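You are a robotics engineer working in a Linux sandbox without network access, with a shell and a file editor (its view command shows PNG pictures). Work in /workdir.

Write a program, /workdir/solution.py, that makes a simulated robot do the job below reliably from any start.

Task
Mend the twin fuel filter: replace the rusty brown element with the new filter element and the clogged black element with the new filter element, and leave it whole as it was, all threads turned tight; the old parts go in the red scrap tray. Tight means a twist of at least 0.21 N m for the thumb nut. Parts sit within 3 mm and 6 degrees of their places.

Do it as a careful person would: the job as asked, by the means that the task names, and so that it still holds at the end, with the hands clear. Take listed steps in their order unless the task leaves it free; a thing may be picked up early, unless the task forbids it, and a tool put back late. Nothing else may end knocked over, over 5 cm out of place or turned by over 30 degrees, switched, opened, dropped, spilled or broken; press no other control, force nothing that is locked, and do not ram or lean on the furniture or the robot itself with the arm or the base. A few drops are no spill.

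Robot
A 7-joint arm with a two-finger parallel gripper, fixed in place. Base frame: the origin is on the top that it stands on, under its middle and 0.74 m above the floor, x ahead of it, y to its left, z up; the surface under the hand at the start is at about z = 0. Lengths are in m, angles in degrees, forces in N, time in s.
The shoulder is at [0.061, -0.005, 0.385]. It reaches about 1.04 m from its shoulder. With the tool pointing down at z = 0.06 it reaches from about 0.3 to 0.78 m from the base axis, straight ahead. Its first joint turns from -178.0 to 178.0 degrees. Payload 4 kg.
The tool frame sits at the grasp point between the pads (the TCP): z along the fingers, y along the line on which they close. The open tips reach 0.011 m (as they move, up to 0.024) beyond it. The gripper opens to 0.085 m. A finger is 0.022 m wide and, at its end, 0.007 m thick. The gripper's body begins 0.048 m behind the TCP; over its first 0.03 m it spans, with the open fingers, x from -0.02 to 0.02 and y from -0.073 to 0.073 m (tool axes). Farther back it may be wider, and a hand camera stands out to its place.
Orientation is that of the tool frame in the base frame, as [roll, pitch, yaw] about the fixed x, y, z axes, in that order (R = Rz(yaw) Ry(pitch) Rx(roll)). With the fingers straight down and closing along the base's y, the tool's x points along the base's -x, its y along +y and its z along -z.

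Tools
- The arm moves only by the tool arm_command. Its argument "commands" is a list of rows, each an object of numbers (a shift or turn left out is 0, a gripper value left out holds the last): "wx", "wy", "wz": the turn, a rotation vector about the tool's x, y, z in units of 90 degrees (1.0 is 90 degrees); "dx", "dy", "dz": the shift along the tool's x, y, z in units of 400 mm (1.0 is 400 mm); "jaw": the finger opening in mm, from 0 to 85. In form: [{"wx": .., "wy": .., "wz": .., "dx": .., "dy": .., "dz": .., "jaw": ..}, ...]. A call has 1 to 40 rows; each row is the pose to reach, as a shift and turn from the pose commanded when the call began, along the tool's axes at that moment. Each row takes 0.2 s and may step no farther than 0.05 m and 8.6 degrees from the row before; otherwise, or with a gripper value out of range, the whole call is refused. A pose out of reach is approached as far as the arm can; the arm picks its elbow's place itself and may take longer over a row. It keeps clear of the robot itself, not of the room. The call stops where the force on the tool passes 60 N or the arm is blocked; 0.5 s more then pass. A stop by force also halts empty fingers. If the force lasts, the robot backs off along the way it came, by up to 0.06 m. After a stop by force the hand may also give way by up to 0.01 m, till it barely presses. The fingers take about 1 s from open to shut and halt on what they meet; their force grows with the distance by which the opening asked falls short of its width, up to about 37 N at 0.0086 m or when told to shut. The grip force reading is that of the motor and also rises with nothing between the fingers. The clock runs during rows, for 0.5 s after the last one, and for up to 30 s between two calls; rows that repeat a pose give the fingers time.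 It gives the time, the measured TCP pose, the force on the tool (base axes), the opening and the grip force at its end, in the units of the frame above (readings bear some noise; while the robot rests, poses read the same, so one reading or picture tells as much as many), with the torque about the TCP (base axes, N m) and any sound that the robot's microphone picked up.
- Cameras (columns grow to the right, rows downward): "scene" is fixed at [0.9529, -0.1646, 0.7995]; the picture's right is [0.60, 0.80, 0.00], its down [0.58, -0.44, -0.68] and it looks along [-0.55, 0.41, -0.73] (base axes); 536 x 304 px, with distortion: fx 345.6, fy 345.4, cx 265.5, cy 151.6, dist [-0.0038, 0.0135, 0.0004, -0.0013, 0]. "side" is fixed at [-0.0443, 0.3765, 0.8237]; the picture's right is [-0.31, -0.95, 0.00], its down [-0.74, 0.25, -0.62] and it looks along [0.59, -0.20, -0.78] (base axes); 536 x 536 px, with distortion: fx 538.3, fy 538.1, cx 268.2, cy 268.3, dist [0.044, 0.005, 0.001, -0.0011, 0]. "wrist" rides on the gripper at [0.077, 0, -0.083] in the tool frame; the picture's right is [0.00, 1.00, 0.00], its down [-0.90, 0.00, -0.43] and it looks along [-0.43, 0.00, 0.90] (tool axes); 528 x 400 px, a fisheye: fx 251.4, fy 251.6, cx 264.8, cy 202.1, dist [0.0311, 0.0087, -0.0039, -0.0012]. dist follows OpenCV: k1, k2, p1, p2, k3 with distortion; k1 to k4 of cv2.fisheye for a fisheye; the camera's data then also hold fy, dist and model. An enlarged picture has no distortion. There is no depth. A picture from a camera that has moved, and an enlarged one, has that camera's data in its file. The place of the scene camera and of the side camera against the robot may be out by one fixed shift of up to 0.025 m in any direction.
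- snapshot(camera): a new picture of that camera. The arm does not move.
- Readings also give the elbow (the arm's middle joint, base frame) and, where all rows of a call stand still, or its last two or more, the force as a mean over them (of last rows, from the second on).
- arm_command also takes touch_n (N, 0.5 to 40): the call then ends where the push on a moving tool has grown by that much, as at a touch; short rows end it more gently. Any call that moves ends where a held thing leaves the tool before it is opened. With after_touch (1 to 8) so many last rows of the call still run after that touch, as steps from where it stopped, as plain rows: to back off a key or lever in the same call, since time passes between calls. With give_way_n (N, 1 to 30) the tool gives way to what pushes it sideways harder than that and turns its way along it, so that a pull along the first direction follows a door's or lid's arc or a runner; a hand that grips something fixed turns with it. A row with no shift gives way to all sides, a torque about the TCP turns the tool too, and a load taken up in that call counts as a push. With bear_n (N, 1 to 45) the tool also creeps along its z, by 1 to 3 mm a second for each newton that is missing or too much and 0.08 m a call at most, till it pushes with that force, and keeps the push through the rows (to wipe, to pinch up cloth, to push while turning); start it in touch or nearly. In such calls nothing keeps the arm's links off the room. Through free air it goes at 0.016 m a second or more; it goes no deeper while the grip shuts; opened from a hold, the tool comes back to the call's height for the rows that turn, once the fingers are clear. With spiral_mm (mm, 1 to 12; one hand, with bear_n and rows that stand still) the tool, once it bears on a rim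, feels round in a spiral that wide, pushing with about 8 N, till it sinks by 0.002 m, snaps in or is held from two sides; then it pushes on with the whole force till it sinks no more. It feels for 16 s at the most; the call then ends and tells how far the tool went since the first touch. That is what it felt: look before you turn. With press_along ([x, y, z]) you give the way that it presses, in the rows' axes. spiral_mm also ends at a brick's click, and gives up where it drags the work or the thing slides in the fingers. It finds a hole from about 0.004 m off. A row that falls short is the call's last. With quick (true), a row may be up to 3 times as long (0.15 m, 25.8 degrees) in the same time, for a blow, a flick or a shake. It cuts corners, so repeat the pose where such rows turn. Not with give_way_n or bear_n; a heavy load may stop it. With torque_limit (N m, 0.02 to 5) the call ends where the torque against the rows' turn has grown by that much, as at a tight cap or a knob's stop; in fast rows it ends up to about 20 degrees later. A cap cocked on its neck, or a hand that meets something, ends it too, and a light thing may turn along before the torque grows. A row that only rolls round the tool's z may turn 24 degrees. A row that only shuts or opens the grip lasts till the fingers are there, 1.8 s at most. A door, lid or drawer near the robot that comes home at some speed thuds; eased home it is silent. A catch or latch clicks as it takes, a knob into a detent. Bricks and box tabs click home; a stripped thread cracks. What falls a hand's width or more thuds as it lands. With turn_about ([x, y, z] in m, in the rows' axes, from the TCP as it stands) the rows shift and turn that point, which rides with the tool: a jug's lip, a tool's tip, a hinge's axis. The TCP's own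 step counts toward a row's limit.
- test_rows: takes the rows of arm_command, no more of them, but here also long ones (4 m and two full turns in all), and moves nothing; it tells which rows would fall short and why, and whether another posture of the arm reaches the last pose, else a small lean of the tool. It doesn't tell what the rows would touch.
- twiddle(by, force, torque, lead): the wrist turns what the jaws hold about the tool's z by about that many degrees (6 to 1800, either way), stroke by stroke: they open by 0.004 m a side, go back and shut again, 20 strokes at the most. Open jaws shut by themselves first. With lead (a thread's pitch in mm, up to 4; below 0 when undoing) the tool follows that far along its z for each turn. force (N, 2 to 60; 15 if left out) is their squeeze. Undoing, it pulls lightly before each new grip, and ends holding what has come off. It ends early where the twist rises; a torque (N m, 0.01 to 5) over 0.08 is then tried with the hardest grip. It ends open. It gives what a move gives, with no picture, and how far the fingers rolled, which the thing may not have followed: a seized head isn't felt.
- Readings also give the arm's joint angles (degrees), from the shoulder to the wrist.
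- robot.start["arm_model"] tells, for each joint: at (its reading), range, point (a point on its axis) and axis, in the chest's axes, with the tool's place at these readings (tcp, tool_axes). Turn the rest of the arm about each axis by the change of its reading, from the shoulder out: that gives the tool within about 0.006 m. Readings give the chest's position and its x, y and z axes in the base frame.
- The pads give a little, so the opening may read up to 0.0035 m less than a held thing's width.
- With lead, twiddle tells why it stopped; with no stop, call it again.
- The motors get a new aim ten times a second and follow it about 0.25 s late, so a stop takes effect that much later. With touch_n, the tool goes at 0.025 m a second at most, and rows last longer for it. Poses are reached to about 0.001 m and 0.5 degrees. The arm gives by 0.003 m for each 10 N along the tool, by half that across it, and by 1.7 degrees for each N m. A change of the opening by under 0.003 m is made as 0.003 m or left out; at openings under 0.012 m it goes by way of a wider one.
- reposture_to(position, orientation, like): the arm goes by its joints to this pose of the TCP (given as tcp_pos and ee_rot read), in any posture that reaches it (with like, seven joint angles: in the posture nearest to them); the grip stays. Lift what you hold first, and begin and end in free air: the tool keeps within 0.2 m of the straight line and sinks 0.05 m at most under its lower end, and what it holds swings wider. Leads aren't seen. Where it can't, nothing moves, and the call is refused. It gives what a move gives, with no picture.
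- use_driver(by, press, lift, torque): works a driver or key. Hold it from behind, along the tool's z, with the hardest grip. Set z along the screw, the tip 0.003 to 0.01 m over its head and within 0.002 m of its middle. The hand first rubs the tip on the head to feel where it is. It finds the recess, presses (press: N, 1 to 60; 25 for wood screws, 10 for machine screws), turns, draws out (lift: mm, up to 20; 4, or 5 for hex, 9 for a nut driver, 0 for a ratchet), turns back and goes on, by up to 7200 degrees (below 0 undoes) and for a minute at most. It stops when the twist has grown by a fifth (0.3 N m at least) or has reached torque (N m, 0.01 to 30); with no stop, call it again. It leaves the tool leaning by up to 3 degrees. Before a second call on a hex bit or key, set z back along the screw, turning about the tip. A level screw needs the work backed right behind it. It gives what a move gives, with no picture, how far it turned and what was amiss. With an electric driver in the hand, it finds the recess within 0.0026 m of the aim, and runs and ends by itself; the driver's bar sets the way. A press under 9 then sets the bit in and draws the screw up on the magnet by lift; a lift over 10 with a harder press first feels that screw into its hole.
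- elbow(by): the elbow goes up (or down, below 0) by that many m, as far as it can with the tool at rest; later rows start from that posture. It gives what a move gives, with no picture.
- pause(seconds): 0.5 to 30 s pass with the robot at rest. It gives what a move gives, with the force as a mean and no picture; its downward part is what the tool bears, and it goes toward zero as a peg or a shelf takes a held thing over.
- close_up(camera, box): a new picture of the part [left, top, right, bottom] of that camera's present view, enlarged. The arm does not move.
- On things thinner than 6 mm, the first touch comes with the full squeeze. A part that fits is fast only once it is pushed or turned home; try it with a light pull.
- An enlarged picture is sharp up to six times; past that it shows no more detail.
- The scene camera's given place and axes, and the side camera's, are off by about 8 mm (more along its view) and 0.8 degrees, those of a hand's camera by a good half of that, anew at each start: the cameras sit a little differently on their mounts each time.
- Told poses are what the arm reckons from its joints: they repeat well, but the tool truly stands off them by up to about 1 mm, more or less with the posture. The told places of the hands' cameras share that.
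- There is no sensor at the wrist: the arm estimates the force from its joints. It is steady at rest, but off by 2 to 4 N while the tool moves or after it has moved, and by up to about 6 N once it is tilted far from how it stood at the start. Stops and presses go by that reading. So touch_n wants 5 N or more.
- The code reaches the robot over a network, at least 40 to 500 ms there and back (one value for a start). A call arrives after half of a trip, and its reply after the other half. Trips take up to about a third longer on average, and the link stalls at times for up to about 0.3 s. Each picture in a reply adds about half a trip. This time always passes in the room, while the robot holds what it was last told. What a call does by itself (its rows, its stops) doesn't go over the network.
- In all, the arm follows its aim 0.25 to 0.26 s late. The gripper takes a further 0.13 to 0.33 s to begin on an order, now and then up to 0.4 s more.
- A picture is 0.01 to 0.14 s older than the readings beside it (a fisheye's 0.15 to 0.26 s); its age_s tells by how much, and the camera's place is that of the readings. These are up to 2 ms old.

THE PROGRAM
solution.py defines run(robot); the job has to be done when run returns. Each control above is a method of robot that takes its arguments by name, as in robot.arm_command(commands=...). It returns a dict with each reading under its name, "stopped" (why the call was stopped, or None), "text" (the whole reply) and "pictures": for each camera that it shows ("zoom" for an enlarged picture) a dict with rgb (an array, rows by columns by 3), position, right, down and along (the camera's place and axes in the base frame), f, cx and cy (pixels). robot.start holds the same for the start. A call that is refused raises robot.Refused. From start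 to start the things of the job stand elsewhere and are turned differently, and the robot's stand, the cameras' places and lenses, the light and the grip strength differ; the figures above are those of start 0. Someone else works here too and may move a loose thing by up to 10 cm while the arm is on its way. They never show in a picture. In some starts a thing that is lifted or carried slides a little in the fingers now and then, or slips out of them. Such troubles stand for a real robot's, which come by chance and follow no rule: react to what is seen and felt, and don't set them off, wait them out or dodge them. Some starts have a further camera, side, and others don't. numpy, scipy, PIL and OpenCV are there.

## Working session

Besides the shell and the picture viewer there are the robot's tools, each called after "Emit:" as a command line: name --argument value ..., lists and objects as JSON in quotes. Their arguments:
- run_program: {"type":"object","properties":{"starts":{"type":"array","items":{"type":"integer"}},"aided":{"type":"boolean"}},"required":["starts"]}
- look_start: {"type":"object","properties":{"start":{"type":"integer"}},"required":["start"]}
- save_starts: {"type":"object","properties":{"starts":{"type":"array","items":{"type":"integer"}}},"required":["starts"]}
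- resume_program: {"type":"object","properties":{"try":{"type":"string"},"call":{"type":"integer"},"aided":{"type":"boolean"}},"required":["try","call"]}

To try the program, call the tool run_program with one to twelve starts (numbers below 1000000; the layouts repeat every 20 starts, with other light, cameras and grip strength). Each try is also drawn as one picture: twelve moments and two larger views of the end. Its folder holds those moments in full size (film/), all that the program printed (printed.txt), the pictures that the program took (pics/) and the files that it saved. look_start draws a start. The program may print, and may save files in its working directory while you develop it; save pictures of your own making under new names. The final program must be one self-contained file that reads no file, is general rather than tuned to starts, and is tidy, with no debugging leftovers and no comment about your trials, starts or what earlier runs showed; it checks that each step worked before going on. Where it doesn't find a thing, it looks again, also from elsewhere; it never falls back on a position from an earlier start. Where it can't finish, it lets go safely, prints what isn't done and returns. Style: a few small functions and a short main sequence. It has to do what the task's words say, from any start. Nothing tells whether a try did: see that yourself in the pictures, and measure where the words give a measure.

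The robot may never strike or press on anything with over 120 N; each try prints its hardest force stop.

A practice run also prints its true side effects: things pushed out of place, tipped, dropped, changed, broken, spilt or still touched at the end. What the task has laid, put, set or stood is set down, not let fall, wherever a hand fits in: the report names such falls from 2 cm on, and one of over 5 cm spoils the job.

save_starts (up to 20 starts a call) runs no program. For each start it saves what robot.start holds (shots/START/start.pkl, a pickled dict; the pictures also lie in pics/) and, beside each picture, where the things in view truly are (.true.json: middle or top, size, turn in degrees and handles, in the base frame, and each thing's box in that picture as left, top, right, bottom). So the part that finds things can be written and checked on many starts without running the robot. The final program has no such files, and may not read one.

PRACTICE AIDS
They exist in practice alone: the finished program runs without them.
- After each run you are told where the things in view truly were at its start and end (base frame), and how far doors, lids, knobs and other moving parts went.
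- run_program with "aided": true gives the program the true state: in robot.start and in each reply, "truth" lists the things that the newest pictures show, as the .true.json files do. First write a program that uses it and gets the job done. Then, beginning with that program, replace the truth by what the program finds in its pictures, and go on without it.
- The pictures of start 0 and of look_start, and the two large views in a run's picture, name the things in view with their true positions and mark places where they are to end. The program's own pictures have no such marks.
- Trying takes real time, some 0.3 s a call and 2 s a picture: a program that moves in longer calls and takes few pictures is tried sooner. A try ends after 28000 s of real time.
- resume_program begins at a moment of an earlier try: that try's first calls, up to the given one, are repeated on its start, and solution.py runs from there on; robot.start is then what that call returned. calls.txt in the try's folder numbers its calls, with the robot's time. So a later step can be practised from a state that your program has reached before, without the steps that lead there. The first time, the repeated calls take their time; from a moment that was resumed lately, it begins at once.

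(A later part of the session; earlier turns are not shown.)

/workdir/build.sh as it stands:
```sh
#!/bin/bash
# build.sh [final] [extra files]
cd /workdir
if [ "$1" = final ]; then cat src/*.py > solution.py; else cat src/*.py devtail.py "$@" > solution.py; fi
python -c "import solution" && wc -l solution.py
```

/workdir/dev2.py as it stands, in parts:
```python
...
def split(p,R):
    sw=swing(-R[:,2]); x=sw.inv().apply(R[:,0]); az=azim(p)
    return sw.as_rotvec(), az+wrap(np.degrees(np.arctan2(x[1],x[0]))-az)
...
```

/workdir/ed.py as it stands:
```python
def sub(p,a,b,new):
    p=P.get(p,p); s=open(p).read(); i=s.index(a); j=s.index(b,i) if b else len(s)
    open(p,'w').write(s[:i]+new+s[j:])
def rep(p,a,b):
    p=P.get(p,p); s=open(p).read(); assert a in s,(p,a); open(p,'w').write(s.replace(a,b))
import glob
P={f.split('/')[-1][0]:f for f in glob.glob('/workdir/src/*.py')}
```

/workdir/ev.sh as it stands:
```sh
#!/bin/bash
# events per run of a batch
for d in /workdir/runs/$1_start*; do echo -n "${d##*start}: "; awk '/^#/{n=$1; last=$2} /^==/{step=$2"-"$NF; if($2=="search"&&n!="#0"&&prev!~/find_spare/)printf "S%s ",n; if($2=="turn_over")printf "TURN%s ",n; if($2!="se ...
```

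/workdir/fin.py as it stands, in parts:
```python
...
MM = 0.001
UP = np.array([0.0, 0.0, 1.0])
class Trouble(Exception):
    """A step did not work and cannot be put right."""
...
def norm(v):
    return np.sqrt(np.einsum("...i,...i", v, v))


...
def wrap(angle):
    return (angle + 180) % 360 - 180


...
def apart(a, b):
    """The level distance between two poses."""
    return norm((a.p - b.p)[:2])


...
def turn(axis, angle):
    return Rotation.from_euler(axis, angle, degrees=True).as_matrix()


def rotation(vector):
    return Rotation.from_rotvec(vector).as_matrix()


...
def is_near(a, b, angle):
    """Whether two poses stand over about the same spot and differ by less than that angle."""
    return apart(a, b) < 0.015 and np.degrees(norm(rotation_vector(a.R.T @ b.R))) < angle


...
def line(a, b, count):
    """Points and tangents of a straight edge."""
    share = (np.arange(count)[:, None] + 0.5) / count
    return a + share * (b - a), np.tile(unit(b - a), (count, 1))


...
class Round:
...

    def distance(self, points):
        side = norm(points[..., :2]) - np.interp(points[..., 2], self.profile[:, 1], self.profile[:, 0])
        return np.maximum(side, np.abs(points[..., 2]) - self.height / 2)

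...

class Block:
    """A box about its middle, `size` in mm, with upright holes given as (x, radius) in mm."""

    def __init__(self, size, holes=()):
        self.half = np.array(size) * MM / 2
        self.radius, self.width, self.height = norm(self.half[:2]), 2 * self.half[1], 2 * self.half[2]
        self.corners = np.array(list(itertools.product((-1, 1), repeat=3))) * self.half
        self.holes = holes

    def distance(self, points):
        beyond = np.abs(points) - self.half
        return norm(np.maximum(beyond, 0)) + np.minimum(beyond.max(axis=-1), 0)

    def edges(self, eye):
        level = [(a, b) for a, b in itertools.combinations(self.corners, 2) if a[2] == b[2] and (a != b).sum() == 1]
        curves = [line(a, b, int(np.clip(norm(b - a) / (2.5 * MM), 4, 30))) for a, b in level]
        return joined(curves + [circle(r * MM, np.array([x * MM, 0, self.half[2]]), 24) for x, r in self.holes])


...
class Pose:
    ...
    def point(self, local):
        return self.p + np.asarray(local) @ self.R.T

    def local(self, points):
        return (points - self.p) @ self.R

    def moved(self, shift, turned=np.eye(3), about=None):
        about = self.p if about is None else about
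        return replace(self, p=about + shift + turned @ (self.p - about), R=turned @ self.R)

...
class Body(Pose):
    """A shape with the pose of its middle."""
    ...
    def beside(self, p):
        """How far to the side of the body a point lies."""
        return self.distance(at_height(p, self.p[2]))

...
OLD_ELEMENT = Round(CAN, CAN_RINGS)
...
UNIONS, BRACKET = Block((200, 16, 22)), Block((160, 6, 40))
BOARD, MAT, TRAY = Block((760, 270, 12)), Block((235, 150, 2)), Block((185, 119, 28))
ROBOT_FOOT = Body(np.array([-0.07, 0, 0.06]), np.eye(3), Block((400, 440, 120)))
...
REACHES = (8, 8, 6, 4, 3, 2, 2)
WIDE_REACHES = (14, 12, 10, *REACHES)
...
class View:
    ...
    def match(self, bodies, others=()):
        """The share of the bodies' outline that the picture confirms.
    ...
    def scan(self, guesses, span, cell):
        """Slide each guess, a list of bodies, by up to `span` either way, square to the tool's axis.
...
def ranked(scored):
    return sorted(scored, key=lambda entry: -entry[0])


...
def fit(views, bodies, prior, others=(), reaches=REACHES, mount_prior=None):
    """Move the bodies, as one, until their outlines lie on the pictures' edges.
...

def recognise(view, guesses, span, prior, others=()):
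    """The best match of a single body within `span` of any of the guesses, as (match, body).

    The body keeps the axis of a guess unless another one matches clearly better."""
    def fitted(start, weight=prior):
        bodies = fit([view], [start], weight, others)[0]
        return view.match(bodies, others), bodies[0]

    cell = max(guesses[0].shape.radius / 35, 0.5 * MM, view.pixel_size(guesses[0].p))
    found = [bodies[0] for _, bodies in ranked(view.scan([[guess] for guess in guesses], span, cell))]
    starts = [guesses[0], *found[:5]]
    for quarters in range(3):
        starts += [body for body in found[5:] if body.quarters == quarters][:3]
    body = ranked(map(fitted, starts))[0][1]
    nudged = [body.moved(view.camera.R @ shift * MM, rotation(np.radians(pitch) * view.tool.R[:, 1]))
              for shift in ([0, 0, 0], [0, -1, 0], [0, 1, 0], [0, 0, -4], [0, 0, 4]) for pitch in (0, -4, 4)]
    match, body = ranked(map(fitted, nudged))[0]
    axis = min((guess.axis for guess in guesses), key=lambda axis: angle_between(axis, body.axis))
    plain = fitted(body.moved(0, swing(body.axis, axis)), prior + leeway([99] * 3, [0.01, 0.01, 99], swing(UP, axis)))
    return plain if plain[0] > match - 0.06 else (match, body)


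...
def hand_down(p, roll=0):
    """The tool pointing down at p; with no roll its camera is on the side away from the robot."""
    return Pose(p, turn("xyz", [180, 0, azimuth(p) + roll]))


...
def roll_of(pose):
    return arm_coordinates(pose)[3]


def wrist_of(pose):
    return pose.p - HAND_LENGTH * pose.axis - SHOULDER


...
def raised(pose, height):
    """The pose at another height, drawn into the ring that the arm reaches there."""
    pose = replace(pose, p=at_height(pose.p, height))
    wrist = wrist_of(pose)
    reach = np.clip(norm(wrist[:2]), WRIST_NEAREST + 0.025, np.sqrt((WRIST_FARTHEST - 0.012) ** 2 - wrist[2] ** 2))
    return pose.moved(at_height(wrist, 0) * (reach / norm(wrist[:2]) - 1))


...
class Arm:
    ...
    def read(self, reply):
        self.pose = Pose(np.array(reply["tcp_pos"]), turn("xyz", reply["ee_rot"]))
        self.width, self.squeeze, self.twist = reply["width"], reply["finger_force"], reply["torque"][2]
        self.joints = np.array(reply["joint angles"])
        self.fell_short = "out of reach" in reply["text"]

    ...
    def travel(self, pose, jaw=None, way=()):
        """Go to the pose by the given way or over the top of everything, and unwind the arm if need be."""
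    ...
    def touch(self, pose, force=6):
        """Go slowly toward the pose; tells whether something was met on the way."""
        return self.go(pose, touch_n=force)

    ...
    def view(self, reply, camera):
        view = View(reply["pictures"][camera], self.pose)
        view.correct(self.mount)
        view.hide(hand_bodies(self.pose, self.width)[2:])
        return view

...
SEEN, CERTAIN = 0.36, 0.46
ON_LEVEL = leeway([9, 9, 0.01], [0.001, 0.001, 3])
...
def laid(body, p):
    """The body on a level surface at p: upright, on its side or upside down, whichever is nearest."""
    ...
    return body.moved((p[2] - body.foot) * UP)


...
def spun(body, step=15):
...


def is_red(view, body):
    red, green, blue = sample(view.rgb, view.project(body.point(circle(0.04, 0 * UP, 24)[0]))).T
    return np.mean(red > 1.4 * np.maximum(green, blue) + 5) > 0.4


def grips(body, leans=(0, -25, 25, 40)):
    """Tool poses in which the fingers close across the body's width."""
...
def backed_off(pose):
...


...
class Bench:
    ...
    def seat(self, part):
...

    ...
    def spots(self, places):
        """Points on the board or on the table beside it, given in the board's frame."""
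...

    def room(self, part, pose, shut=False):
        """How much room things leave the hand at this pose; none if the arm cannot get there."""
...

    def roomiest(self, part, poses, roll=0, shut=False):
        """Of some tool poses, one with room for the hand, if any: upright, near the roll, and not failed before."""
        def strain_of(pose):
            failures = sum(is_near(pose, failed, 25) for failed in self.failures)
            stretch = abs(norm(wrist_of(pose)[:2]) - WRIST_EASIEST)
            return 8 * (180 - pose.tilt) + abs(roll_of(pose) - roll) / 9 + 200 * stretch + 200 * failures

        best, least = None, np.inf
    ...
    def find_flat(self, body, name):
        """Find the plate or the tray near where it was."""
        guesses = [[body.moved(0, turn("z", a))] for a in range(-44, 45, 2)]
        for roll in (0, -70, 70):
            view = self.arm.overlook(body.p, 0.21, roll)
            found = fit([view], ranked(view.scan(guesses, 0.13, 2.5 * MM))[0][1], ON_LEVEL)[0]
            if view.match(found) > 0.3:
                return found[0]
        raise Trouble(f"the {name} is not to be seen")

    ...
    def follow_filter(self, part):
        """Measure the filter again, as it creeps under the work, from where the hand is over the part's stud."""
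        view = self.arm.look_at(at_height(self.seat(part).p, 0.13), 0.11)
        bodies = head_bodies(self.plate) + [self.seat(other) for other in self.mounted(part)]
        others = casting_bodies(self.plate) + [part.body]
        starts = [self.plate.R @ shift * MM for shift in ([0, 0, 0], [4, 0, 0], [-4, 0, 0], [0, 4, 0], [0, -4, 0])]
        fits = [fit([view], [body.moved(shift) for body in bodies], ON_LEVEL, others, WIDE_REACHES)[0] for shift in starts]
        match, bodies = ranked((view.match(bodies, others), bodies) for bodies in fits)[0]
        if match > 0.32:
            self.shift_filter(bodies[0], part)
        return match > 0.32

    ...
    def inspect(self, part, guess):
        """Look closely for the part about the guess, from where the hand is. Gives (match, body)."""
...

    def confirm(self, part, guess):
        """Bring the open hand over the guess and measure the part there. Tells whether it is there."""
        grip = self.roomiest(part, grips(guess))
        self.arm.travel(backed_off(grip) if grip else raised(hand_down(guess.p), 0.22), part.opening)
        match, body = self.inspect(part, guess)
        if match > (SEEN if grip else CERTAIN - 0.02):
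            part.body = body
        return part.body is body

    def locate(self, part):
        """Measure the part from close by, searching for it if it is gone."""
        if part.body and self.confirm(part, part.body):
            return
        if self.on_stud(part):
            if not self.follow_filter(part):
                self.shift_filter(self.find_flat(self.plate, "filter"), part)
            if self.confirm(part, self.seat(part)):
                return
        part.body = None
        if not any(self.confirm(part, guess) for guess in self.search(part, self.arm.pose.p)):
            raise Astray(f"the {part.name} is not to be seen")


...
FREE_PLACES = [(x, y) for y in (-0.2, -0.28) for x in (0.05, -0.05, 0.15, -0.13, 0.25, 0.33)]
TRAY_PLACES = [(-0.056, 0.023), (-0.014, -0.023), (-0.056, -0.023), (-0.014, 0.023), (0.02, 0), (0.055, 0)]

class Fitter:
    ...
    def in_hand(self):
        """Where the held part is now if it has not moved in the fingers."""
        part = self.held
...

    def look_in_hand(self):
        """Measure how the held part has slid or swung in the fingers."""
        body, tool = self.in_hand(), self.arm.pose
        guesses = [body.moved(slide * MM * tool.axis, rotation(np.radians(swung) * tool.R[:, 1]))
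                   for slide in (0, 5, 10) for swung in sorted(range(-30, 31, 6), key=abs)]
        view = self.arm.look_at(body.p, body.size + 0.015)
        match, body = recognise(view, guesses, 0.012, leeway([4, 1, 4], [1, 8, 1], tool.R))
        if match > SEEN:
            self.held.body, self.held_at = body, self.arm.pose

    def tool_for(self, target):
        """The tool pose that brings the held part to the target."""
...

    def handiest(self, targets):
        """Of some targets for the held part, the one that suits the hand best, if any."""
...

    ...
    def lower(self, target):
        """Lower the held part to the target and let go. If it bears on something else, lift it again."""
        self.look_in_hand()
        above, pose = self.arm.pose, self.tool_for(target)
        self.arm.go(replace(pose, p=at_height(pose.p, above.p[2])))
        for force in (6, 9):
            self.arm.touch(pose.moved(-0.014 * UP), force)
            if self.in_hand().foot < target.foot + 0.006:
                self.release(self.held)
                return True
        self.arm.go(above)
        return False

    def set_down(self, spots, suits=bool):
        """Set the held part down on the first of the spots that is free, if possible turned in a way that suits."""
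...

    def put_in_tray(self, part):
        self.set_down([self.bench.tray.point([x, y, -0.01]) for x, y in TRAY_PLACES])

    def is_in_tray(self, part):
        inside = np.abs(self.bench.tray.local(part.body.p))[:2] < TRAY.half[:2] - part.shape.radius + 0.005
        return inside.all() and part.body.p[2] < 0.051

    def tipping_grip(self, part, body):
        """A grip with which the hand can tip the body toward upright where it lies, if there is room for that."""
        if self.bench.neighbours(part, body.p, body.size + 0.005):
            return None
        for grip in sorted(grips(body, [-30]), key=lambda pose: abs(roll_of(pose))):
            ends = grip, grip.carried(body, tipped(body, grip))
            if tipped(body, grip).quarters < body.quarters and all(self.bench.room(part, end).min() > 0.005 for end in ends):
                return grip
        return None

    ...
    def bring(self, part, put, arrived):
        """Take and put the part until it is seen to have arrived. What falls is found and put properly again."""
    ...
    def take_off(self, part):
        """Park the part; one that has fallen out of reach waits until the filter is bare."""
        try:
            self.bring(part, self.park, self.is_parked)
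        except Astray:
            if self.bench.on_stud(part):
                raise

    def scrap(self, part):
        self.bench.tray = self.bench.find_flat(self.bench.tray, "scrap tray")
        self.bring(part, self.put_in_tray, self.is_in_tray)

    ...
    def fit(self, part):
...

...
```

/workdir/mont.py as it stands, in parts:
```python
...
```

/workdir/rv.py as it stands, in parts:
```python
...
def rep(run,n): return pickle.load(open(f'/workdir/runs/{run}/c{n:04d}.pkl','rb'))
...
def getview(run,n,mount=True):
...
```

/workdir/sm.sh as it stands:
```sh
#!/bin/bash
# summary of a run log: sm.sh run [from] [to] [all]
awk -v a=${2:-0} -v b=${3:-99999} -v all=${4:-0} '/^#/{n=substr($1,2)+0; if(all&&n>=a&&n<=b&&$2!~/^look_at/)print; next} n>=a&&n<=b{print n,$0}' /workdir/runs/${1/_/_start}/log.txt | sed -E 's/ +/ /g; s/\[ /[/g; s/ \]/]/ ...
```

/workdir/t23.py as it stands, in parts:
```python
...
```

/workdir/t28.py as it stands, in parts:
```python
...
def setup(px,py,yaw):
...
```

```bash
cd /workdir && cat > e1.py <<'EOF'
from ed import *
sub('a','class Block:','    def distance(self, points):\n        beyond','''class Block:
    """A box about its middle. Its `size`, upright `holes` as (x, radius) and, if it is hollow, its `wall` are in mm."""

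    def __init__(self, size, holes=(), wall=0):
        self.half = np.array(size) * MM / 2
        self.radius, self.width, self.height = norm(self.half[:2]), 2 * self.half[1], 2 * self.half[2]
        self.corners = np.array(list(itertools.product((-1, 1), repeat=3))) * self.half
        self.holes, self.wall = holes, wall

''')
rep('a','''        curves = [line(a, b, int(np.clip(''','''        inset = 1 - self.wall * MM * (1 - UP) / self.half
        level += [(a * inset, b * inset) for a, b in level if self.wall and a[2] > 0]
        curves = [line(a, b, int(np.clip(''')
rep('b','Block((185, 119, 28))','Block((190, 125, 28), wall=3)')
rep('c','''def recognise(view''','''def best_fit(view, starts, prior, others=(), reaches=REACHES):
    """Fit each of the starts, a list of bodies, and give the best as (match, bodies)."""
    fits = [fit([view], bodies, prior, others, reaches)[0] for bodies in starts]
    return ranked((view.match(bodies, others), bodies) for bodies in fits)[0]


def recognise(view''')
rep('e','''def is_red(''','''def nudged(bodies):
    """The bodies as they are, and shifted a little to each side."""
    shifts = np.array([[0, 0, 0], [4, 0, 0], [-4, 0, 0], [0, 4, 0], [0, -4, 0]]) * MM @ bodies[0].R.T
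    return [[body.moved(shift) for body in bodies] for shift in shifts]


def is_red(''')
sub('e','            found = fit([view], ranked(view.scan(guesses, 0.13','        raise Trouble(f"the {name} is not','''            match, found = best_fit(view, nudged(ranked(view.scan(guesses, 0.13, 2.5 * MM))[0][1]), ON_LEVEL, (), (3, 2, 2))
            if match > 0.3:
                return found[0]
''')
sub('e','        starts = [self.plate.R @ shift','        if match > 0.32:','''        match, bodies = best_fit(view, nudged(bodies), ON_LEVEL, others, WIDE_REACHES)
''')
rep('c','''    nudged = [body.moved(view.camera.R @ shift * MM, rotation(np.radians(pitch) * view.tool.R[:, 1]))''','''    nearby = [body.moved(view.camera.R @ shift * MM, rotation(np.radians(pitch) * view.tool.R[:, 1]))''')
rep('c','ranked(map(fitted, nudged))','ranked(map(fitted, nearby))')
EOF
python e1.py && cat > t30.py <<'EOF'
import sys; batch=sys.argv[1]
exec(open('rv.py').read().split('def draw')[0])
rng=np.random.default_rng(0); V={'a':(3,2,2),'b':(4,3,2,2,1.5),'c':REACHES,'d':(2,2,1.5,1.5)}; res={k:[] for k in V}
for d in sorted(glob.glob(f'runs/{batch}_*')):
    run=d[5:]
    for n in [int(l.split()[0][1:]) for l in open(d+'/log.txt') if 'look_at<overlook<find_flat' in l][:4]:
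        v=getview(run,n); t=[t for t in v.truth if 'tray' in t['name']][0]
        true=Body(np.array(t['centre']),turn('z',t['yaw']),TRAY)
        b=true.moved(np.r_[rng.normal(0,0.004,2),0],turn('z',rng.normal(0,1)))
        sc=ranked(v.scan([[b.moved(0,turn('z',a))] for a in range(-44,45,2)],0.13,2.5*MM))
        for k in V:
            m,f=best_fit(v,nudged(sc[0][1]),ON_LEVEL,(),V[k])
            res[k].append([*(true.local(f[0].p)[:2]*1000),m,sc[0][0],abs(wrap(f[0].yaw-true.yaw))])
for k,r in res.items():
    r=np.array(r); e=norm(r[:,:2]); print(k,len(r),'err',np.sort(e)[::-1][:6],'median',np.median(e).round(1),'match',np.sort(r[:,2])[:3],r[:,2].mean().round(2),'scan',r[:,3].min().round(2),'yaw',r[:,4].max().round(1))
EOF
timeout 550 python t30.py '02[45]'
```

```text
a 48 err [3.94 3.4  3.14 2.92 2.88 2.86] median 1.5 match [0.29 0.37 0.4 ] 0.48 scan 0.79 yaw 0.6
b 48 err [4.01 3.23 2.99 2.97 2.84 2.69] median 1.3 match [0.37 0.38 0.44] 0.49 scan 0.79 yaw 0.5
c 48 err [4.05 3.29 2.92 2.7  2.44 2.39] median 1.3 match [0.38 0.39 0.44] 0.49 scan 0.79 yaw 0.4
d 48 err [3.92 3.37 3.16 2.96 2.93 2.87] median 1.3 match [0.29 0.38 0.42] 0.48 scan 0.79 yaw 0.6
```

```bash
cd /workdir && cat > e2.py <<'EOF'
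from ed import *
rep('e',', ON_LEVEL, (), (3, 2, 2))',', ON_LEVEL)')
sub('e','    def confirm(self','    def locate(self','''    def confirm(self, part, guess, slack=0.005):
        """Bring the open hand over the guess and measure the part there. Tells whether it is there.

        A weak match counts only if it lies within `slack` of the guess and is tilted alike."""
        grip = self.roomiest(part, grips(guess))
        self.arm.travel(backed_off(grip) if grip else raised(hand_down(guess.p), 0.22), part.opening)
        match, body = self.inspect(part, guess)
        expected = apart(body, guess) < slack and abs(body.tilt - guess.tilt) < slack / MM * 2
        if match > (SEEN if grip and expected else CERTAIN - 0.02):
            part.body = body
        return part.body is body

''')
rep('e','any(self.confirm(part, guess) for guess','any(self.confirm(part, guess, 0.02) for guess')
rep('e','''            return 8 * (180 - pose.tilt) + abs(roll_of(pose) - roll) / 9 + 200 * stretch + 200 * failures
''','''            at_hand = is_near(backed_off(pose), self.arm.pose, 7)
            return 8 * (180 - pose.tilt) + abs(roll_of(pose) - roll) / 9 + 200 * (stretch + failures) - 20 * at_hand
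''')
rep('f','''TRAY_PLACES = [(-0.056, 0.023), (-0.014, -0.023), (-0.056, -0.023), (-0.014, 0.023), (0.02, 0), (0.055, 0)]''',
'''TRAY_PLACES = [(-0.053, 0.02), (-0.002, -0.02), *itertools.product((-0.056, 0, 0.028, 0.056), (-0.024, 0.024))]''')
rep('f','''        guesses = [body.moved(slide * MM * tool.axis, rotation(np.radians(swung) * tool.R[:, 1]))
                   for slide in (0, 5, 10) for swung in sorted(range(-30, 31, 6), key=abs)]''',
'''        guesses = [body.moved(slide * MM * tool.axis, rotation(np.radians(swung) * tool.R[:, 1]))
                   for slide in (0, 5, 10) for swung in sorted(range(-48, 49, 6), key=abs)]''')
rep('f','''        for force in (6, 9):
            self.arm.touch(pose.moved(-0.014 * UP), force)
            if self.in_hand().foot < target.foot + 0.006:''','''        for force, slack in ((6, 0.006), (9, 0.014)):
            self.arm.touch(pose.moved(-0.014 * UP), force)
            if self.in_hand().foot < target.foot + slack:''')
sub('f','    def put_in_tray','    def tipping_grip','''    def put_in_tray(self, part):
        """Set the held part in the tray or, if this grip does not allow that, on the table for a fresh one."""
        self.set_down([self.bench.tray.point([x, y, -0.01]) for x, y in TRAY_PLACES] + self.bench.spots(FREE_PLACES))

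    def is_in_tray(self, part):
        """Measure the tray afresh, as it is loose, and tell whether the part rests on its floor."""
        tray = self.bench.tray = self.bench.find_flat(self.bench.tray, "scrap tray")
        inside = np.abs(tray.local(part.body.p))[:2] < TRAY.half[:2] - part.shape.radius + 0.004
        return inside.all() and part.body.p[2] < 0.052

''')
rep('f','''        self.bench.tray = self.bench.find_flat(self.bench.tray, "scrap tray")
        self.bring(''','''        self.bring(''')
EOF
python e2.py && cat src/*.py > fin.py && cat > t32.py <<'EOF'
from t28 import *
for lay in ((0.484,-0.124,-45),(0.48,0.255,0),(0.48,0.205,0),(0.38,0.255,0)):
    arm,b,f,old=setup(*lay); arm.pose=hand_down(np.array([.5,0,.3]))
    old[0].body=Body(b.tray.point([*TRAY_PLACES[0],0.02]),np.eye(3),OLD_ELEMENT)
    for lean in (-25,25):
        f.held=None; old[1].body=b.seat(old[1])
        g=b.roomiest(old[1],grips(old[1].body,[lean])); arm.pose=g; f.held=old[1]; f.held_at=g; o=[]
        for x,y in TRAY_PLACES[1:]:
            spot=b.tray.point([x,y,-0.01]); t=f.handiest(spun(laid(f.in_hand(),spot)))
            o.append('-' if old[0].body.beside(spot)<0.03 else 'none' if t is None else f'{b.room(old[1],f.tool_for(t)).min()*1000:.0f}/{norm(wrist_of(f.tool_for(t))):.2f}')
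        print(lay,lean,*o)
EOF
timeout 300 python t32.py
```

```text
(0.484, -0.124, -45) -25 13/0.67 - - 18/0.67 - 12/0.63 10/0.64 10/0.63 10/0.67
(0.484, -0.124, -45) 25 9/0.59 - - 10/0.59 - 10/0.58 10/0.59 10/0.60 14/0.62
(0.48, 0.255, 0) -25 15/0.72 - - 9/0.68 - 10/0.65 10/0.68 10/0.68 10/0.72
(0.48, 0.255, 0) 25 15/0.72 - - 9/0.68 - 10/0.62 10/0.64 10/0.65 16/0.67
(0.48, 0.205, 0) -25 10/0.62 - - 10/0.62 - 10/0.64 10/0.67 10/0.67 10/0.69
(0.48, 0.205, 0) 25 10/0.62 - - 10/0.62 - 10/0.60 10/0.62 10/0.63 10/0.65
(0.38, 0.255, 0) -25 9/0.60 - - 13/0.60 - 11/0.56 10/0.59 10/0.59 10/0.61
(0.38, 0.255, 0) 25 9/0.60 - - 13/0.60 - 11/0.56 11/0.55 10/0.56 12/0.58
```

```bash
cd /workdir && cat > e3.py <<'EOF'
from ed import *
rep('e','guess, slack=0.005):','guess, offset=0.005, tilt=10):')
rep('e','if it lies within `slack` of the guess and is tilted alike.','if it agrees with the guess to within `offset` and `tilt`.')
rep('e','apart(body, guess) < slack and abs(body.tilt - guess.tilt) < slack / MM * 2','apart(body, guess) < offset and abs(body.tilt - guess.tilt) < tilt')
rep('e','self.confirm(part, guess, 0.02)','self.confirm(part, guess, 0.02, 45)')
EOF
python e3.py && ./build.sh && find runs -name '[cr][0-9][0-9][0-9][0-9].pkl' -delete; cat src/*.py > solution_026.py
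```

```text
1449 solution.py
```

Emit:
run_program --starts '[70,71,73,78,81,83,85,99,105,113]' --aided true

```text
start 70: the program ran to its end; ended at 1051 s after 536 calls; force stops 0; side effects: none; picture: runs/026_start70/film.png
truly, at the start (base frame, m): clamp bar middle [0.48, 0.255, 0.155], turned 0.0 degrees; new filter element middle [0.487, 0.348, 0.042], turned 180.0 degrees; filter bowl middle [0.434, 0.255, 0.134], turned 0.0 degrees; new filter element middle [0.223, 0.428, 0.042], turned -170.0 degrees; filter bowl middle [0.526, 0.255, 0.134], turned 0.0 degrees; thumb nut middle [0.434, 0.255, 0.167], turned 0.0 degrees; thumb nut middle [0.526, 0.255, 0.167], turned 0.0 degrees; rusty brown element middle [0.434, 0.255, 0.094], turned 0.0 degrees; clogged black element middle [0.526, 0.255, 0.094], turned 0.0 degrees; scrap top [0.725, 0.33, 0.016], turned 0.0 degrees; twin filter head middle [0.48, 0.255, 0.095], turned 0.0 degrees; filter board middle [0.48, 0.295, 0.007], turned 0.0 degrees
truly, at the end (base frame, m): clamp bar middle [0.481, 0.255, 0.155], turned 0.0 degrees; new filter element middle [0.527, 0.256, 0.094], turned -52.0 degrees; filter bowl middle [0.435, 0.255, 0.133], turned -1.0 degrees; new filter element middle [0.435, 0.255, 0.094], turned -156.0 degrees; filter bowl middle [0.527, 0.255, 0.133], turned 0.0 degrees; thumb nut middle [0.436, 0.255, 0.167], turned 63.0 degrees; thumb nut middle [0.528, 0.255, 0.167], turned 82.0 degrees; rusty brown element middle [0.674, 0.353, 0.046], turned 75.0 degrees; clogged black element middle [0.724, 0.311, 0.046], turned 1.0 degrees; red scrap tray middle [0.726, 0.33, 0.026], turned 0.0 degrees; twin filter head middle [0.482, 0.255, 0.095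], turned 0.0 degrees; leaflet middle [0.596, 0.575, 0.133], turned -6.0 degrees; filter board middle [0.481, 0.295, 0.007], turned 0.0 degrees

start 71: the program ran to its end; ended at 2560 s after 1161 calls; force stops 0; side effects: none; picture: runs/026_start71/film.png
truly, at the start (base frame, m): clamp bar middle [0.48, 0.255, 0.155], turned 0.0 degrees; new filter element middle [0.225, 0.281, 0.044], turned 148.0 degrees; filter bowl middle [0.434, 0.255, 0.134], turned 0.0 degrees; new filter element middle [0.439, 0.385, 0.042], turned -70.0 degrees; filter bowl middle [0.526, 0.255, 0.134], turned 0.0 degrees; thumb nut middle [0.434, 0.255, 0.167], turned 0.0 degrees; thumb nut middle [0.526, 0.255, 0.167], turned 0.0 degrees; rusty brown element middle [0.434, 0.255, 0.094], turned 0.0 degrees; clogged black element middle [0.526, 0.255, 0.094], turned 0.0 degrees; scrap top [0.725, 0.33, 0.016], turned 0.0 degrees
truly, at the end (base frame, m): 
Stopped, as the second thumb nut is not to be seen. Not done: tighten the second thumb nut; check on the first old element; check on the second old element

start 73: the program ran to its end; ended at 942 s after 501 calls; force stops 0; side effects: none; picture: runs/026_start73/film.png
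truly, at the start (base frame, m): clamp bar middle [0.484, -0.124, 0.155], turned -45.0 degrees; new filter element middle [0.399, 0.081, 0.043], turned 41.0 degrees; filter bowl middle [0.452, -0.091, 0.134], turned -45.0 degrees; new filter element middle [0.347, -0.036, 0.044], turned -108.0 degrees; filter bowl middle [0.517, -0.156, 0.133], turned -45.0 degrees; thumb nut middle [0.452, -0.091, 0.167], turned -45.0 degrees; thumb nut middle [0.517, -0.156, 0.167], turned -45.0 degrees; rusty brown element middle [0.452, -0.091, 0.094], turned -45.0 degrees; clogged black element middle [0.517, -0.156, 0.094], turned -45.0 degrees; scrap top [0.711, -0.244, 0.016], turned -45.0 degrees; twin filter head middle [0.484, -0.124, 0.095], turned -45.0 degrees; filter board middle [0.513, -0.096, 0.007], turned -45.0 degrees
truly, at the end (base frame, m): clamp bar middle [0.486, -0.125, 0.155], turned -45.0 degrees; new filter element middle [0.453, -0.091, 0.094], turned 72.0 degrees; filter bowl middle [0.452, -0.091, 0.133], turned -46.0 degrees; new filter element middle [0.518, -0.157, 0.094], turned -93.0 degrees; filter bowl middle [0.517, -0.156, 0.133], turned -46.0 degrees; thumb nut middle [0.453, -0.092, 0.167], turned 5.0 degrees; thumb nut middle [0.517, -0.157, 0.167], turned 27.0 degrees; rusty brown element middle [0.687, -0.19, 0.046], turned 29.0 degrees; clogged black element middle [0.696, -0.255, 0.046], turned -75.0 degrees; scrap top [0.711, -0.244, 0.016], turned -45.0 degrees; red scrap tray middle [0.711, -0.244, 0.026], turned -45.0 degrees; twin filter head middle [0.485, -0.124, 0.095], turned -45.0 degrees; filter board middle [0.513, -0.096, 0.007], turned -45.0 degrees

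start 78: the program ran to its end; ended at 1047 s after 492 calls; force stops 0; side effects: none; picture: runs/026_start78/film.png
truly, at the start (base frame, m): clamp bar middle [0.48, 0.255, 0.155], turned 0.0 degrees; new filter element middle [0.457, 0.405, 0.042], turned 129.0 degrees; filter bowl middle [0.434, 0.255, 0.134], turned 0.0 degrees; new filter element middle [0.321, 0.296, 0.044], turned 74.0 degrees; filter bowl middle [0.526, 0.255, 0.134], turned 0.0 degrees; thumb nut middle [0.434, 0.255, 0.167], turned 0.0 degrees; thumb nut middle [0.526, 0.255, 0.167], turned 0.0 degrees; rusty brown element middle [0.434, 0.255, 0.094], turned 0.0 degrees; clogged black element middle [0.526, 0.255, 0.094], turned 0.0 degrees; scrap top [0.725, 0.33, 0.016], turned 0.0 degrees
truly, at the end (base frame, m): clamp bar middle [0.479, 0.254, 0.155], turned 0.0 degrees; new filter element middle [0.526, 0.255, 0.094], turned -110.0 degrees; filter bowl middle [0.434, 0.254, 0.133], turned 0.0 degrees; new filter element middle [0.434, 0.253, 0.094], turned 119.0 degrees; filter bowl middle [0.525, 0.255, 0.133], turned 0.0 degrees; thumb nut middle [0.434, 0.254, 0.167], turned 61.0 degrees; thumb nut middle [0.526, 0.254, 0.167], turned 114.0 degrees; rusty brown element middle [0.671, 0.35, 0.046], turned 75.0 degrees; clogged black element middle [0.724, 0.311, 0.046], turned -119.0 degrees; scrap top [0.725, 0.33, 0.016], turned 0.0 degrees; red scrap tray middle [0.725, 0.33, 0.026], turned 0.0 degrees; twin filter head middle [0.48, 0.254, 0.095], turned 0.0 degrees; filter board middle [0.48, 0.295, 0.007], turned 0.0 degrees; leaflet middle [0.543, 0.606, 0.133], turned 6.0 degrees

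start 81: the program ran to its end; ended at 1502 s after 721 calls; force stops 0; side effects: none; picture: runs/026_start81/film.png
truly, at the start (base frame, m): clamp bar middle [0.48, 0.205, 0.155], turned 0.0 degrees; new filter element middle [0.222, 0.25, 0.044], turned 70.0 degrees; filter bowl middle [0.434, 0.205, 0.134], turned 0.0 degrees; new filter element middle [0.225, 0.377, 0.042], turned -89.0 degrees; filter bowl middle [0.526, 0.205, 0.134], turned 0.0 degrees; thumb nut middle [0.434, 0.205, 0.167], turned 0.0 degrees; thumb nut middle [0.526, 0.205, 0.167], turned 0.0 degrees; rusty brown element middle [0.434, 0.205, 0.094], turned 0.0 degrees; clogged black element middle [0.526, 0.205, 0.094], turned 0.0 degrees; scrap top [0.725, 0.28, 0.016], turned 0.0 degrees; leaflet middle [0.489, 0.519, 0.133], turned -2.0 degrees; twin filter head middle [0.48, 0.205, 0.095], turned 0.0 degrees
truly, at the end (base frame, m): clamp bar middle [0.479, 0.204, 0.155], turned 0.0 degrees; new filter element middle [0.434, 0.205, 0.094], turned 85.0 degrees; filter bowl middle [0.433, 0.205, 0.133], turned -2.0 degrees; new filter element middle [0.526, 0.204, 0.094], turned -89.0 degrees; filter bowl middle [0.526, 0.204, 0.133], turned 0.0 degrees; thumb nut middle [0.433, 0.205, 0.167], turned -10.0 degrees; thumb nut middle [0.525, 0.204, 0.167], turned 107.0 degrees; rusty brown element middle [0.704, 0.31, 0.046], turned 71.0 degrees; clogged black element middle [0.74, 0.266, 0.046], turned -163.0 degrees; scrap top [0.725, 0.28, 0.016], turned 0.0 degrees; red scrap tray middle [0.725, 0.28, 0.026], turned 0.0 degrees; twin filter head middle [0.479, 0.204, 0.095], turned 0.0 degrees; filter board middle [0.48, 0.245, 0.007], turned 0.0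 degrees; leaflet middle [0.489, 0.519, 0.133], turned -2.0 degrees

start 83: the program ran to its end; ended at 961 s after 509 calls; force stops 0; side effects: none; picture: runs/026_start83/film.png
truly, at the start (base frame, m): clamp bar middle [0.43, 0.255, 0.155], turned 0.0 degrees; new filter element middle [0.196, 0.341, 0.043], turned -38.0 degrees; filter bowl middle [0.384, 0.255, 0.134], turned 0.0 degrees; new filter element middle [0.361, 0.445, 0.038], turned -153.0 degrees; filter bowl middle [0.476, 0.255, 0.134], turned 0.0 degrees; thumb nut middle [0.384, 0.255, 0.167], turned 0.0 degrees; thumb nut middle [0.476, 0.255, 0.167], turned 0.0 degrees; rusty brown element middle [0.384, 0.255, 0.094], turned 0.0 degrees; clogged black element middle [0.476, 0.255, 0.094], turned 0.0 degrees; scrap top [0.675, 0.33, 0.016], turned 0.0 degrees; twin filter head middle [0.43, 0.255, 0.095], turned 0.0 degrees
truly, at the end (base frame, m): clamp bar middle [0.43, 0.254, 0.155], turned -1.0 degrees; new filter element middle [0.477, 0.254, 0.094], turned -157.0 degrees; filter bowl middle [0.384, 0.254, 0.133], turned 1.0 degrees; new filter element middle [0.384, 0.254, 0.094], turned 7.0 degrees; filter bowl middle [0.477, 0.254, 0.133], turned -1.0 degrees; thumb nut middle [0.384, 0.254, 0.167], turned 46.0 degrees; thumb nut middle [0.476, 0.254, 0.167], turned 113.0 degrees; rusty brown element middle [0.62, 0.352, 0.046], turned 91.0 degrees; clogged black element middle [0.675, 0.307, 0.046], turned -32.0 degrees; scrap top [0.675, 0.333, 0.016], turned 0.0 degrees; red scrap tray middle [0.675, 0.333, 0.026], turned 0.0 degrees; twin filter head middle [0.43, 0.254, 0.095], turned 0.0 degrees; filter board middle [0.43, 0.295, 0.007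], turned 0.0 degrees

start 85: the program ran to its end; ended at 1040 s after 504 calls; force stops 0; side effects: none; picture: runs/026_start85/film.png
truly, at the start (base frame, m): clamp bar middle [0.484, -0.124, 0.155], turned -45.0 degrees; new filter element middle [0.491, 0.108, 0.042], turned 171.0 degrees; filter bowl middle [0.452, -0.091, 0.134], turned -45.0 degrees; new filter element middle [0.552, -0.017, 0.042], turned 88.0 degrees; filter bowl middle [0.517, -0.156, 0.134], turned -45.0 degrees; thumb nut middle [0.452, -0.091, 0.167], turned -45.0 degrees; thumb nut middle [0.517, -0.156, 0.167], turned -45.0 degrees; rusty brown element middle [0.452, -0.091, 0.094], turned -45.0 degrees; clogged black element middle [0.517, -0.156, 0.094], turned -45.0 degrees; scrap top [0.711, -0.244, 0.016], turned -45.0 degrees; twin filter head middle [0.484, -0.124, 0.095], turned -45.0 degrees; filter board middle [0.513, -0.096, 0.007], turned -45.0 degrees; leaflet middle [0.744, 0.112, 0.133], turned -45.0 degrees
truly, at the end (base frame, m): clamp bar middle [0.485, -0.123, 0.155], turned -45.0 degrees; new filter element middle [0.517, -0.157, 0.094], turned 171.0 degrees; filter bowl middle [0.451, -0.091, 0.133], turned -63.0 degrees; new filter element middle [0.451, -0.091, 0.094], turned -168.0 degrees; filter bowl middle [0.517, -0.156, 0.133], turned -46.0 degrees; thumb nut middle [0.452, -0.091, 0.167], turned 12.0 degrees; thumb nut middle [0.517, -0.157, 0.167], turned 18.0 degrees; rusty brown element middle [0.688, -0.193, 0.046], turned 30.0 degrees; clogged black element middle [0.694, -0.256, 0.046], turned 15.0 degrees; scrap top [0.711, -0.244, 0.016], turned -45.0 degrees; red scrap tray middle [0.711, -0.244, 0.026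], turned -45.0 degrees; twin filter head middle [0.484, -0.124, 0.095], turned -45.0 degrees; filter board middle [0.513, -0.096, 0.007], turned -45.0 degrees; leaflet middle [0.744, 0.112, 0.133], turned -45.0 degrees

start 99: the program ran to its end; ended at 976 s after 528 calls; force stops 0; side effects: none; picture: runs/026_start99/film.png
truly, at the start (base frame, m): clamp bar middle [0.43, 0.255, 0.155], turned 0.0 degrees; new filter element middle [0.383, 0.424, 0.042], turned 54.0 degrees; filter bowl middle [0.384, 0.255, 0.134], turned 0.0 degrees; new filter element middle [0.178, 0.285, 0.044], turned -93.0 degrees; filter bowl middle [0.476, 0.255, 0.134], turned 0.0 degrees; thumb nut middle [0.384, 0.255, 0.167], turned 0.0 degrees; thumb nut middle [0.476, 0.255, 0.167], turned 0.0 degrees; rusty brown element middle [0.384, 0.255, 0.094], turned 0.0 degrees; clogged black element middle [0.476, 0.255, 0.094], turned 0.0 degrees; scrap top [0.675, 0.33, 0.016], turned 0.0 degrees; twin filter head middle [0.43, 0.255, 0.095], turned 0.0 degrees; filter board middle [0.43, 0.295, 0.007], turned 0.0 degrees; red scrap tray middle [0.675, 0.33, 0.026], turned 0.0 degrees
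truly, at the end (base frame, m): clamp bar middle [0.429, 0.255, 0.155], turned 0.0 degrees; new filter element middle [0.475, 0.254, 0.094], turned 54.0 degrees; filter bowl middle [0.383, 0.254, 0.133], turned 1.0 degrees; new filter element middle [0.383, 0.254, 0.094], turned -94.0 degrees; filter bowl middle [0.475, 0.254, 0.133], turned -1.0 degrees; thumb nut middle [0.384, 0.254, 0.167], turned 44.0 degrees; thumb nut middle [0.476, 0.254, 0.167], turned 68.0 degrees; rusty brown element middle [0.617, 0.349, 0.046], turned 86.0 degrees; clogged black element middle [0.673, 0.31, 0.046], turned 46.0 degrees; scrap top [0.678, 0.33, 0.016], turned 0.0 degrees; red scrap tray middle [0.678, 0.33, 0.026], turned 0.0 degrees; twin filter head middle [0.43, 0.254, 0.095], turned 0.0 degrees; filter board middle [0.43, 0.295, 0.007], turned 0.0 degrees; leaflet middle [0.477, 0.598, 0.133], turned 0.0 degrees

start 105: the program ran to its end; ended at 977 s after 500 calls; force stops 0; side effects: none; picture: runs/026_start105/film.png
truly, at the start (base frame, m): clamp bar middle [0.484, -0.124, 0.155], turned -45.0 degrees; new filter element middle [0.491, 0.108, 0.042], turned 171.0 degrees; filter bowl middle [0.452, -0.091, 0.134], turned -45.0 degrees; new filter element middle [0.552, -0.017, 0.042], turned 88.0 degrees; filter bowl middle [0.517, -0.156, 0.134], turned -45.0 degrees; thumb nut middle [0.452, -0.091, 0.167], turned -45.0 degrees; thumb nut middle [0.517, -0.156, 0.167], turned -45.0 degrees; rusty brown element middle [0.452, -0.091, 0.094], turned -45.0 degrees; clogged black element middle [0.517, -0.156, 0.094], turned -45.0 degrees; scrap top [0.711, -0.244, 0.016], turned -45.0 degrees; twin filter head middle [0.484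, -0.124, 0.095], turned -45.0 degrees; filter board middle [0.513, -0.095, 0.007], turned -45.0 degrees
truly, at the end (base frame, m): clamp bar middle [0.484, -0.123, 0.155], turned -45.0 degrees; new filter element middle [0.516, -0.156, 0.094], turned 171.0 degrees; filter bowl middle [0.452, -0.091, 0.133], turned -45.0 degrees; new filter element middle [0.452, -0.091, 0.094], turned -167.0 degrees; filter bowl middle [0.516, -0.156, 0.133], turned -46.0 degrees; thumb nut middle [0.452, -0.091, 0.167], turned 3.0 degrees; thumb nut middle [0.517, -0.156, 0.167], turned 28.0 degrees; rusty brown element middle [0.687, -0.191, 0.046], turned 30.0 degrees; clogged black element middle [0.695, -0.255, 0.046], turned 14.0 degrees; scrap top [0.711, -0.244, 0.016], turned -45.0 degrees; red scrap tray middle [0.711, -0.244, 0.026], turned -45.0 degrees; twin filter head middle [0.484, -0.124, 0.095], turned -45.0 degrees; filter board middle [0.513, -0.095, 0.007], turned -45.0 degrees; leaflet middle [0.743, 0.112, 0.133], turned -45.0 degrees

start 113: the program ran to its end; ended at 1023 s after 511 calls; force stops 0; side effects: none; picture: runs/026_start113/film.png
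truly, at the start (base frame, m): clamp bar middle [0.484, -0.124, 0.155], turned -45.0 degrees; new filter element middle [0.399, 0.081, 0.043], turned 41.0 degrees; filter bowl middle [0.452, -0.091, 0.134], turned -45.0 degrees; new filter element middle [0.347, -0.036, 0.044], turned -108.0 degrees; filter bowl middle [0.517, -0.156, 0.133], turned -45.0 degrees; thumb nut middle [0.452, -0.091, 0.167], turned -45.0 degrees; thumb nut middle [0.517, -0.156, 0.167], turned -45.0 degrees; rusty brown element middle [0.452, -0.091, 0.094], turned -45.0 degrees; clogged black element middle [0.517, -0.156, 0.094], turned -45.0 degrees; scrap top [0.711, -0.244, 0.016], turned -45.0 degrees; twin filter head middle [0.484, -0.124, 0.095], turned -45.0 degrees; filter board middle [0.513, -0.096, 0.007], turned -45.0 degrees
truly, at the end (base frame, m): clamp bar middle [0.484, -0.124, 0.155], turned -45.0 degrees; new filter element middle [0.516, -0.157, 0.094], turned -3.0 degrees; filter bowl middle [0.451, -0.092, 0.133], turned -46.0 degrees; new filter element middle [0.452, -0.091, 0.094], turned -93.0 degrees; filter bowl middle [0.516, -0.156, 0.133], turned -46.0 degrees; thumb nut middle [0.452, -0.091, 0.167], turned 11.0 degrees; thumb nut middle [0.517, -0.157, 0.167], turned 26.0 degrees; rusty brown element middle [0.686, -0.191, 0.046], turned 30.0 degrees; clogged black element middle [0.695, -0.257, 0.046], turned 15.0 degrees; scrap top [0.711, -0.244, 0.016], turned -45.0 degrees; red scrap tray middle [0.711, -0.244, 0.026], turned -45.0 degrees; twin filter head middle [0.484, -0.124, 0.095], turned -45.0 degrees; filter board middle [0.513, -0.096, 0.007], turned -45.0 degrees
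```

```bash
cd /workdir; ./ev.sh 026 | cut -c1-520; python t23.py 026 5 | cut -c1-140
```

```text
105: face face 
113: face face S#234 
70: [#239 fit-element look_at<inspect<grasp: second new element is not between the fingers] S#243 
71: [#431 fit-nut go<take: slipped] S#433 TURN#439 [#442 turn_over-nut look_at<inspect<grasp: second thumb nut is not between the fingers] TURN#446 [#449 turn_over-nut look_at<inspect<grasp: second thumb nut is not between the fingers] TURN#453 [#460 turn_over-nut go<travel: second thumb nut slipped] S#462 TURN#468 [#471 turn_over-nut look_at<inspect<grasp: second thumb nut is not between the fingers] TURN#475 [#478 turn_over-nut look_at<inspect<grasp: second thumb nut is not between the fingers] TURN#482 [#485 tur
73: 
78: 
81: face face S#227 S#707 
83: face face 
85: face face 
99: face face 
026_start70 #278 look_in_hand<put_on_stud BOWL 0.46 d [-0.  -0.6 -0.4] ERR [-0.4 -0.3  1.3] tilt [5.8, 0.0]
026_start78 #202 look_in_hand<lower OLD_ELEMENT 0.62 d [-0.2 -1.6 -3.5] ERR [-0.2 -0.3 -0.8] tilt [0.4, 0.0]
026_start81 #204 look_in_hand<lower OLD_ELEMENT 0.58 d [ 0.2 -1.   3.3] ERR [-0.2  1.7 -0.2] tilt [0.5, 0.0]
026_start81 #210 look_in_hand<lower OLD_ELEMENT 0.59 d [0.2 0.1 3. ] ERR [ 1.5 -0.1 -0.3] tilt [0.7, 0.0]
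142
```

```bash
cd /workdir && ./sm.sh 026_71 436 461 1 125 | grep -v "^#.*\(release\|confirm\)"; ./ev.sh 026 | grep "^71" | sed 's/second thumb nut is not between the fingers/NB/g; s/turn_over-nut//g; s/look_at<inspect<//g' | cut -c280-900
```

```text
436 cands 0.87 [685.4 255.3 19.3] t20.0 y-80.0; 0.57 [674.4 335.6 87.1] t20.0 y-40.0; 0.53 [820. 295.5 22.4] t90.0 y180.0; 0.
437 search NUT 0.56 [685.4 252.7 21.] t180.0 y100.0 d[0.1 -2.6 1.7] ERR [-0.6 -0.3 0.] T t180 y-98.0
#438 go<travel 22 868.5s p[684.8 252.5 99.3] r[-179.9,0.2,67.0] F[-0.3 0.1 -0.5] T-0.12 w46.8 q-52,24
439 confirm NUT 0.43 [685.8 252.3 20.1] t180.0 y100.0 d[0.4 -0.3 -1.] ERR [-0.2 -0.7 -0.9] T t180 y-98.0
439 == turn_over second thumb nut
#440 go<travel 1 870.4s p[686.3 253. 98.2] r[-179.9,0.2,67.0] F[-0.1 0. -1.] T0.04 w46.8 q-52,24
#441 go<touch 2 {'touch_n': 8} 873.1s p[686.3 251.9 61.1] r[179.9,-0.2,67.0] F[0.6 -0.7 0.6] T0.15 w47.2 q-52,23 stopped in r
442 grasp NUT 0.43 [685.4 252.1 20.2] t180.0 y100.0 d[-0.4 -0.2 0.1] ERR [-0.6 -0.9 -0.8] T t180 y-98.0
442 !! Slip the second thumb nut is not between the fingers
#445 go<travel 34 884.0s p[685.6 252.3 97.5] r[-180.0,0.0,-113.0] F[-0.8 0.6 -1.3] T0.07 w46.8 q-31,-149
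446 confirm NUT 0.56 [685.3 252.5 20.7] t180.0 y-80.0 d[-0.6 0.1 0.6] ERR [-0.7 -0.5 -0.3] T t180 y-98.0
446 == turn_over second thumb nut
#447 go<travel 1 885.9s p[685.8 252.3 98.9] r[-180.0,0.0,-113.0] F[-0.3 0.1 -1.7] T0.03 w46.8 q-31,-149
#448 go<touch 2 {'touch_n': 8} 888.6s p[685.5 252.6 61.] r[179.9,0.0,-113.0] F[0.1 -0.1 1.3] T0.04 w47.2 q-30,-149 stopped in
449 grasp NUT 0.50 [685.3 252.5 21.5] t180.0 y100.0 d[0. 0. 0.9] ERR [-0.7 -0.5 0.5] T t180 y-98.0
449 !! Slip the second thumb nut is not between the fingers
#452 go<travel 27 897.9s p[685.2 253.6 99.6] r[-180.0,0.2,21.8] F[-0.5 0. -0.7] T-0.02 w46.8 q-46,-19
453 confirm NUT 0.56 [684.8 251.9 18.8] t180.0 y-80.0 d[-0.5 -0.6 -1.8] ERR [-1.2 -1.1 -2.2] T t180 y-98.0
453 == turn_over second thumb nut
#454 go<travel 1 899.8s p[685.6 251.4 97.] r[-179.9,0.1,21.7] F[0.4 -0.4 0.6] T0.1 w46.8 q-46,-19
#455 go<touch 2 {'touch_n': 8} 902.8s p[684.3 252.1 37.3] r[-179.8,-0.3,22.2] F[0.3 1.6 0.2] T0.03 w47.2 q-45,-20
456 grasp NUT 0.52 [685.4 251.6 20.8] t180.0 y100.0 d[0.6 -0.3 1.9] ERR [0.4 -0.4 -0.2] T t180 y-98.0
#457 go<touch 1 {'touch_n': 8} 904.7s p[684.8 251.7 38.4] r[179.8,0.0,21.8] F[-0.6 0.6 0.3] T0.0 w47.2 q-45,-20
#458 grip<grasp 1 910.4s p[685.7 251.2 39.9] r[179.8,-0.1,21.9] F[-1.9 -0.7 4.] T0.0 w32.0 q-45,-20
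#459 go<take 3 911.6s p[685.5 251. 97.2] r[179.2,0.2,21.8] F[0.4 0.6 -5.9] T-0.1 w31.6 q-47,-20
#460 go<travel 10 915.1s p[530.1 95.3 78.] r[-179.7,0.0,6.7] F[0. 0.6 -0.4] T0.02 w24.0 q-40,-47
460 !! Slip the second thumb nut slipped from the fingers
sp: NB] S#518 TURN#674 [#677  grasp: NB] S#681 TURN#831 [#834  grasp: NB] S#838 face face face face TURN#996 face face face face [#1004  grasp: NB] S#1008 [#1159  confirm: Astray the second thumb nut is not to be seen] 
```

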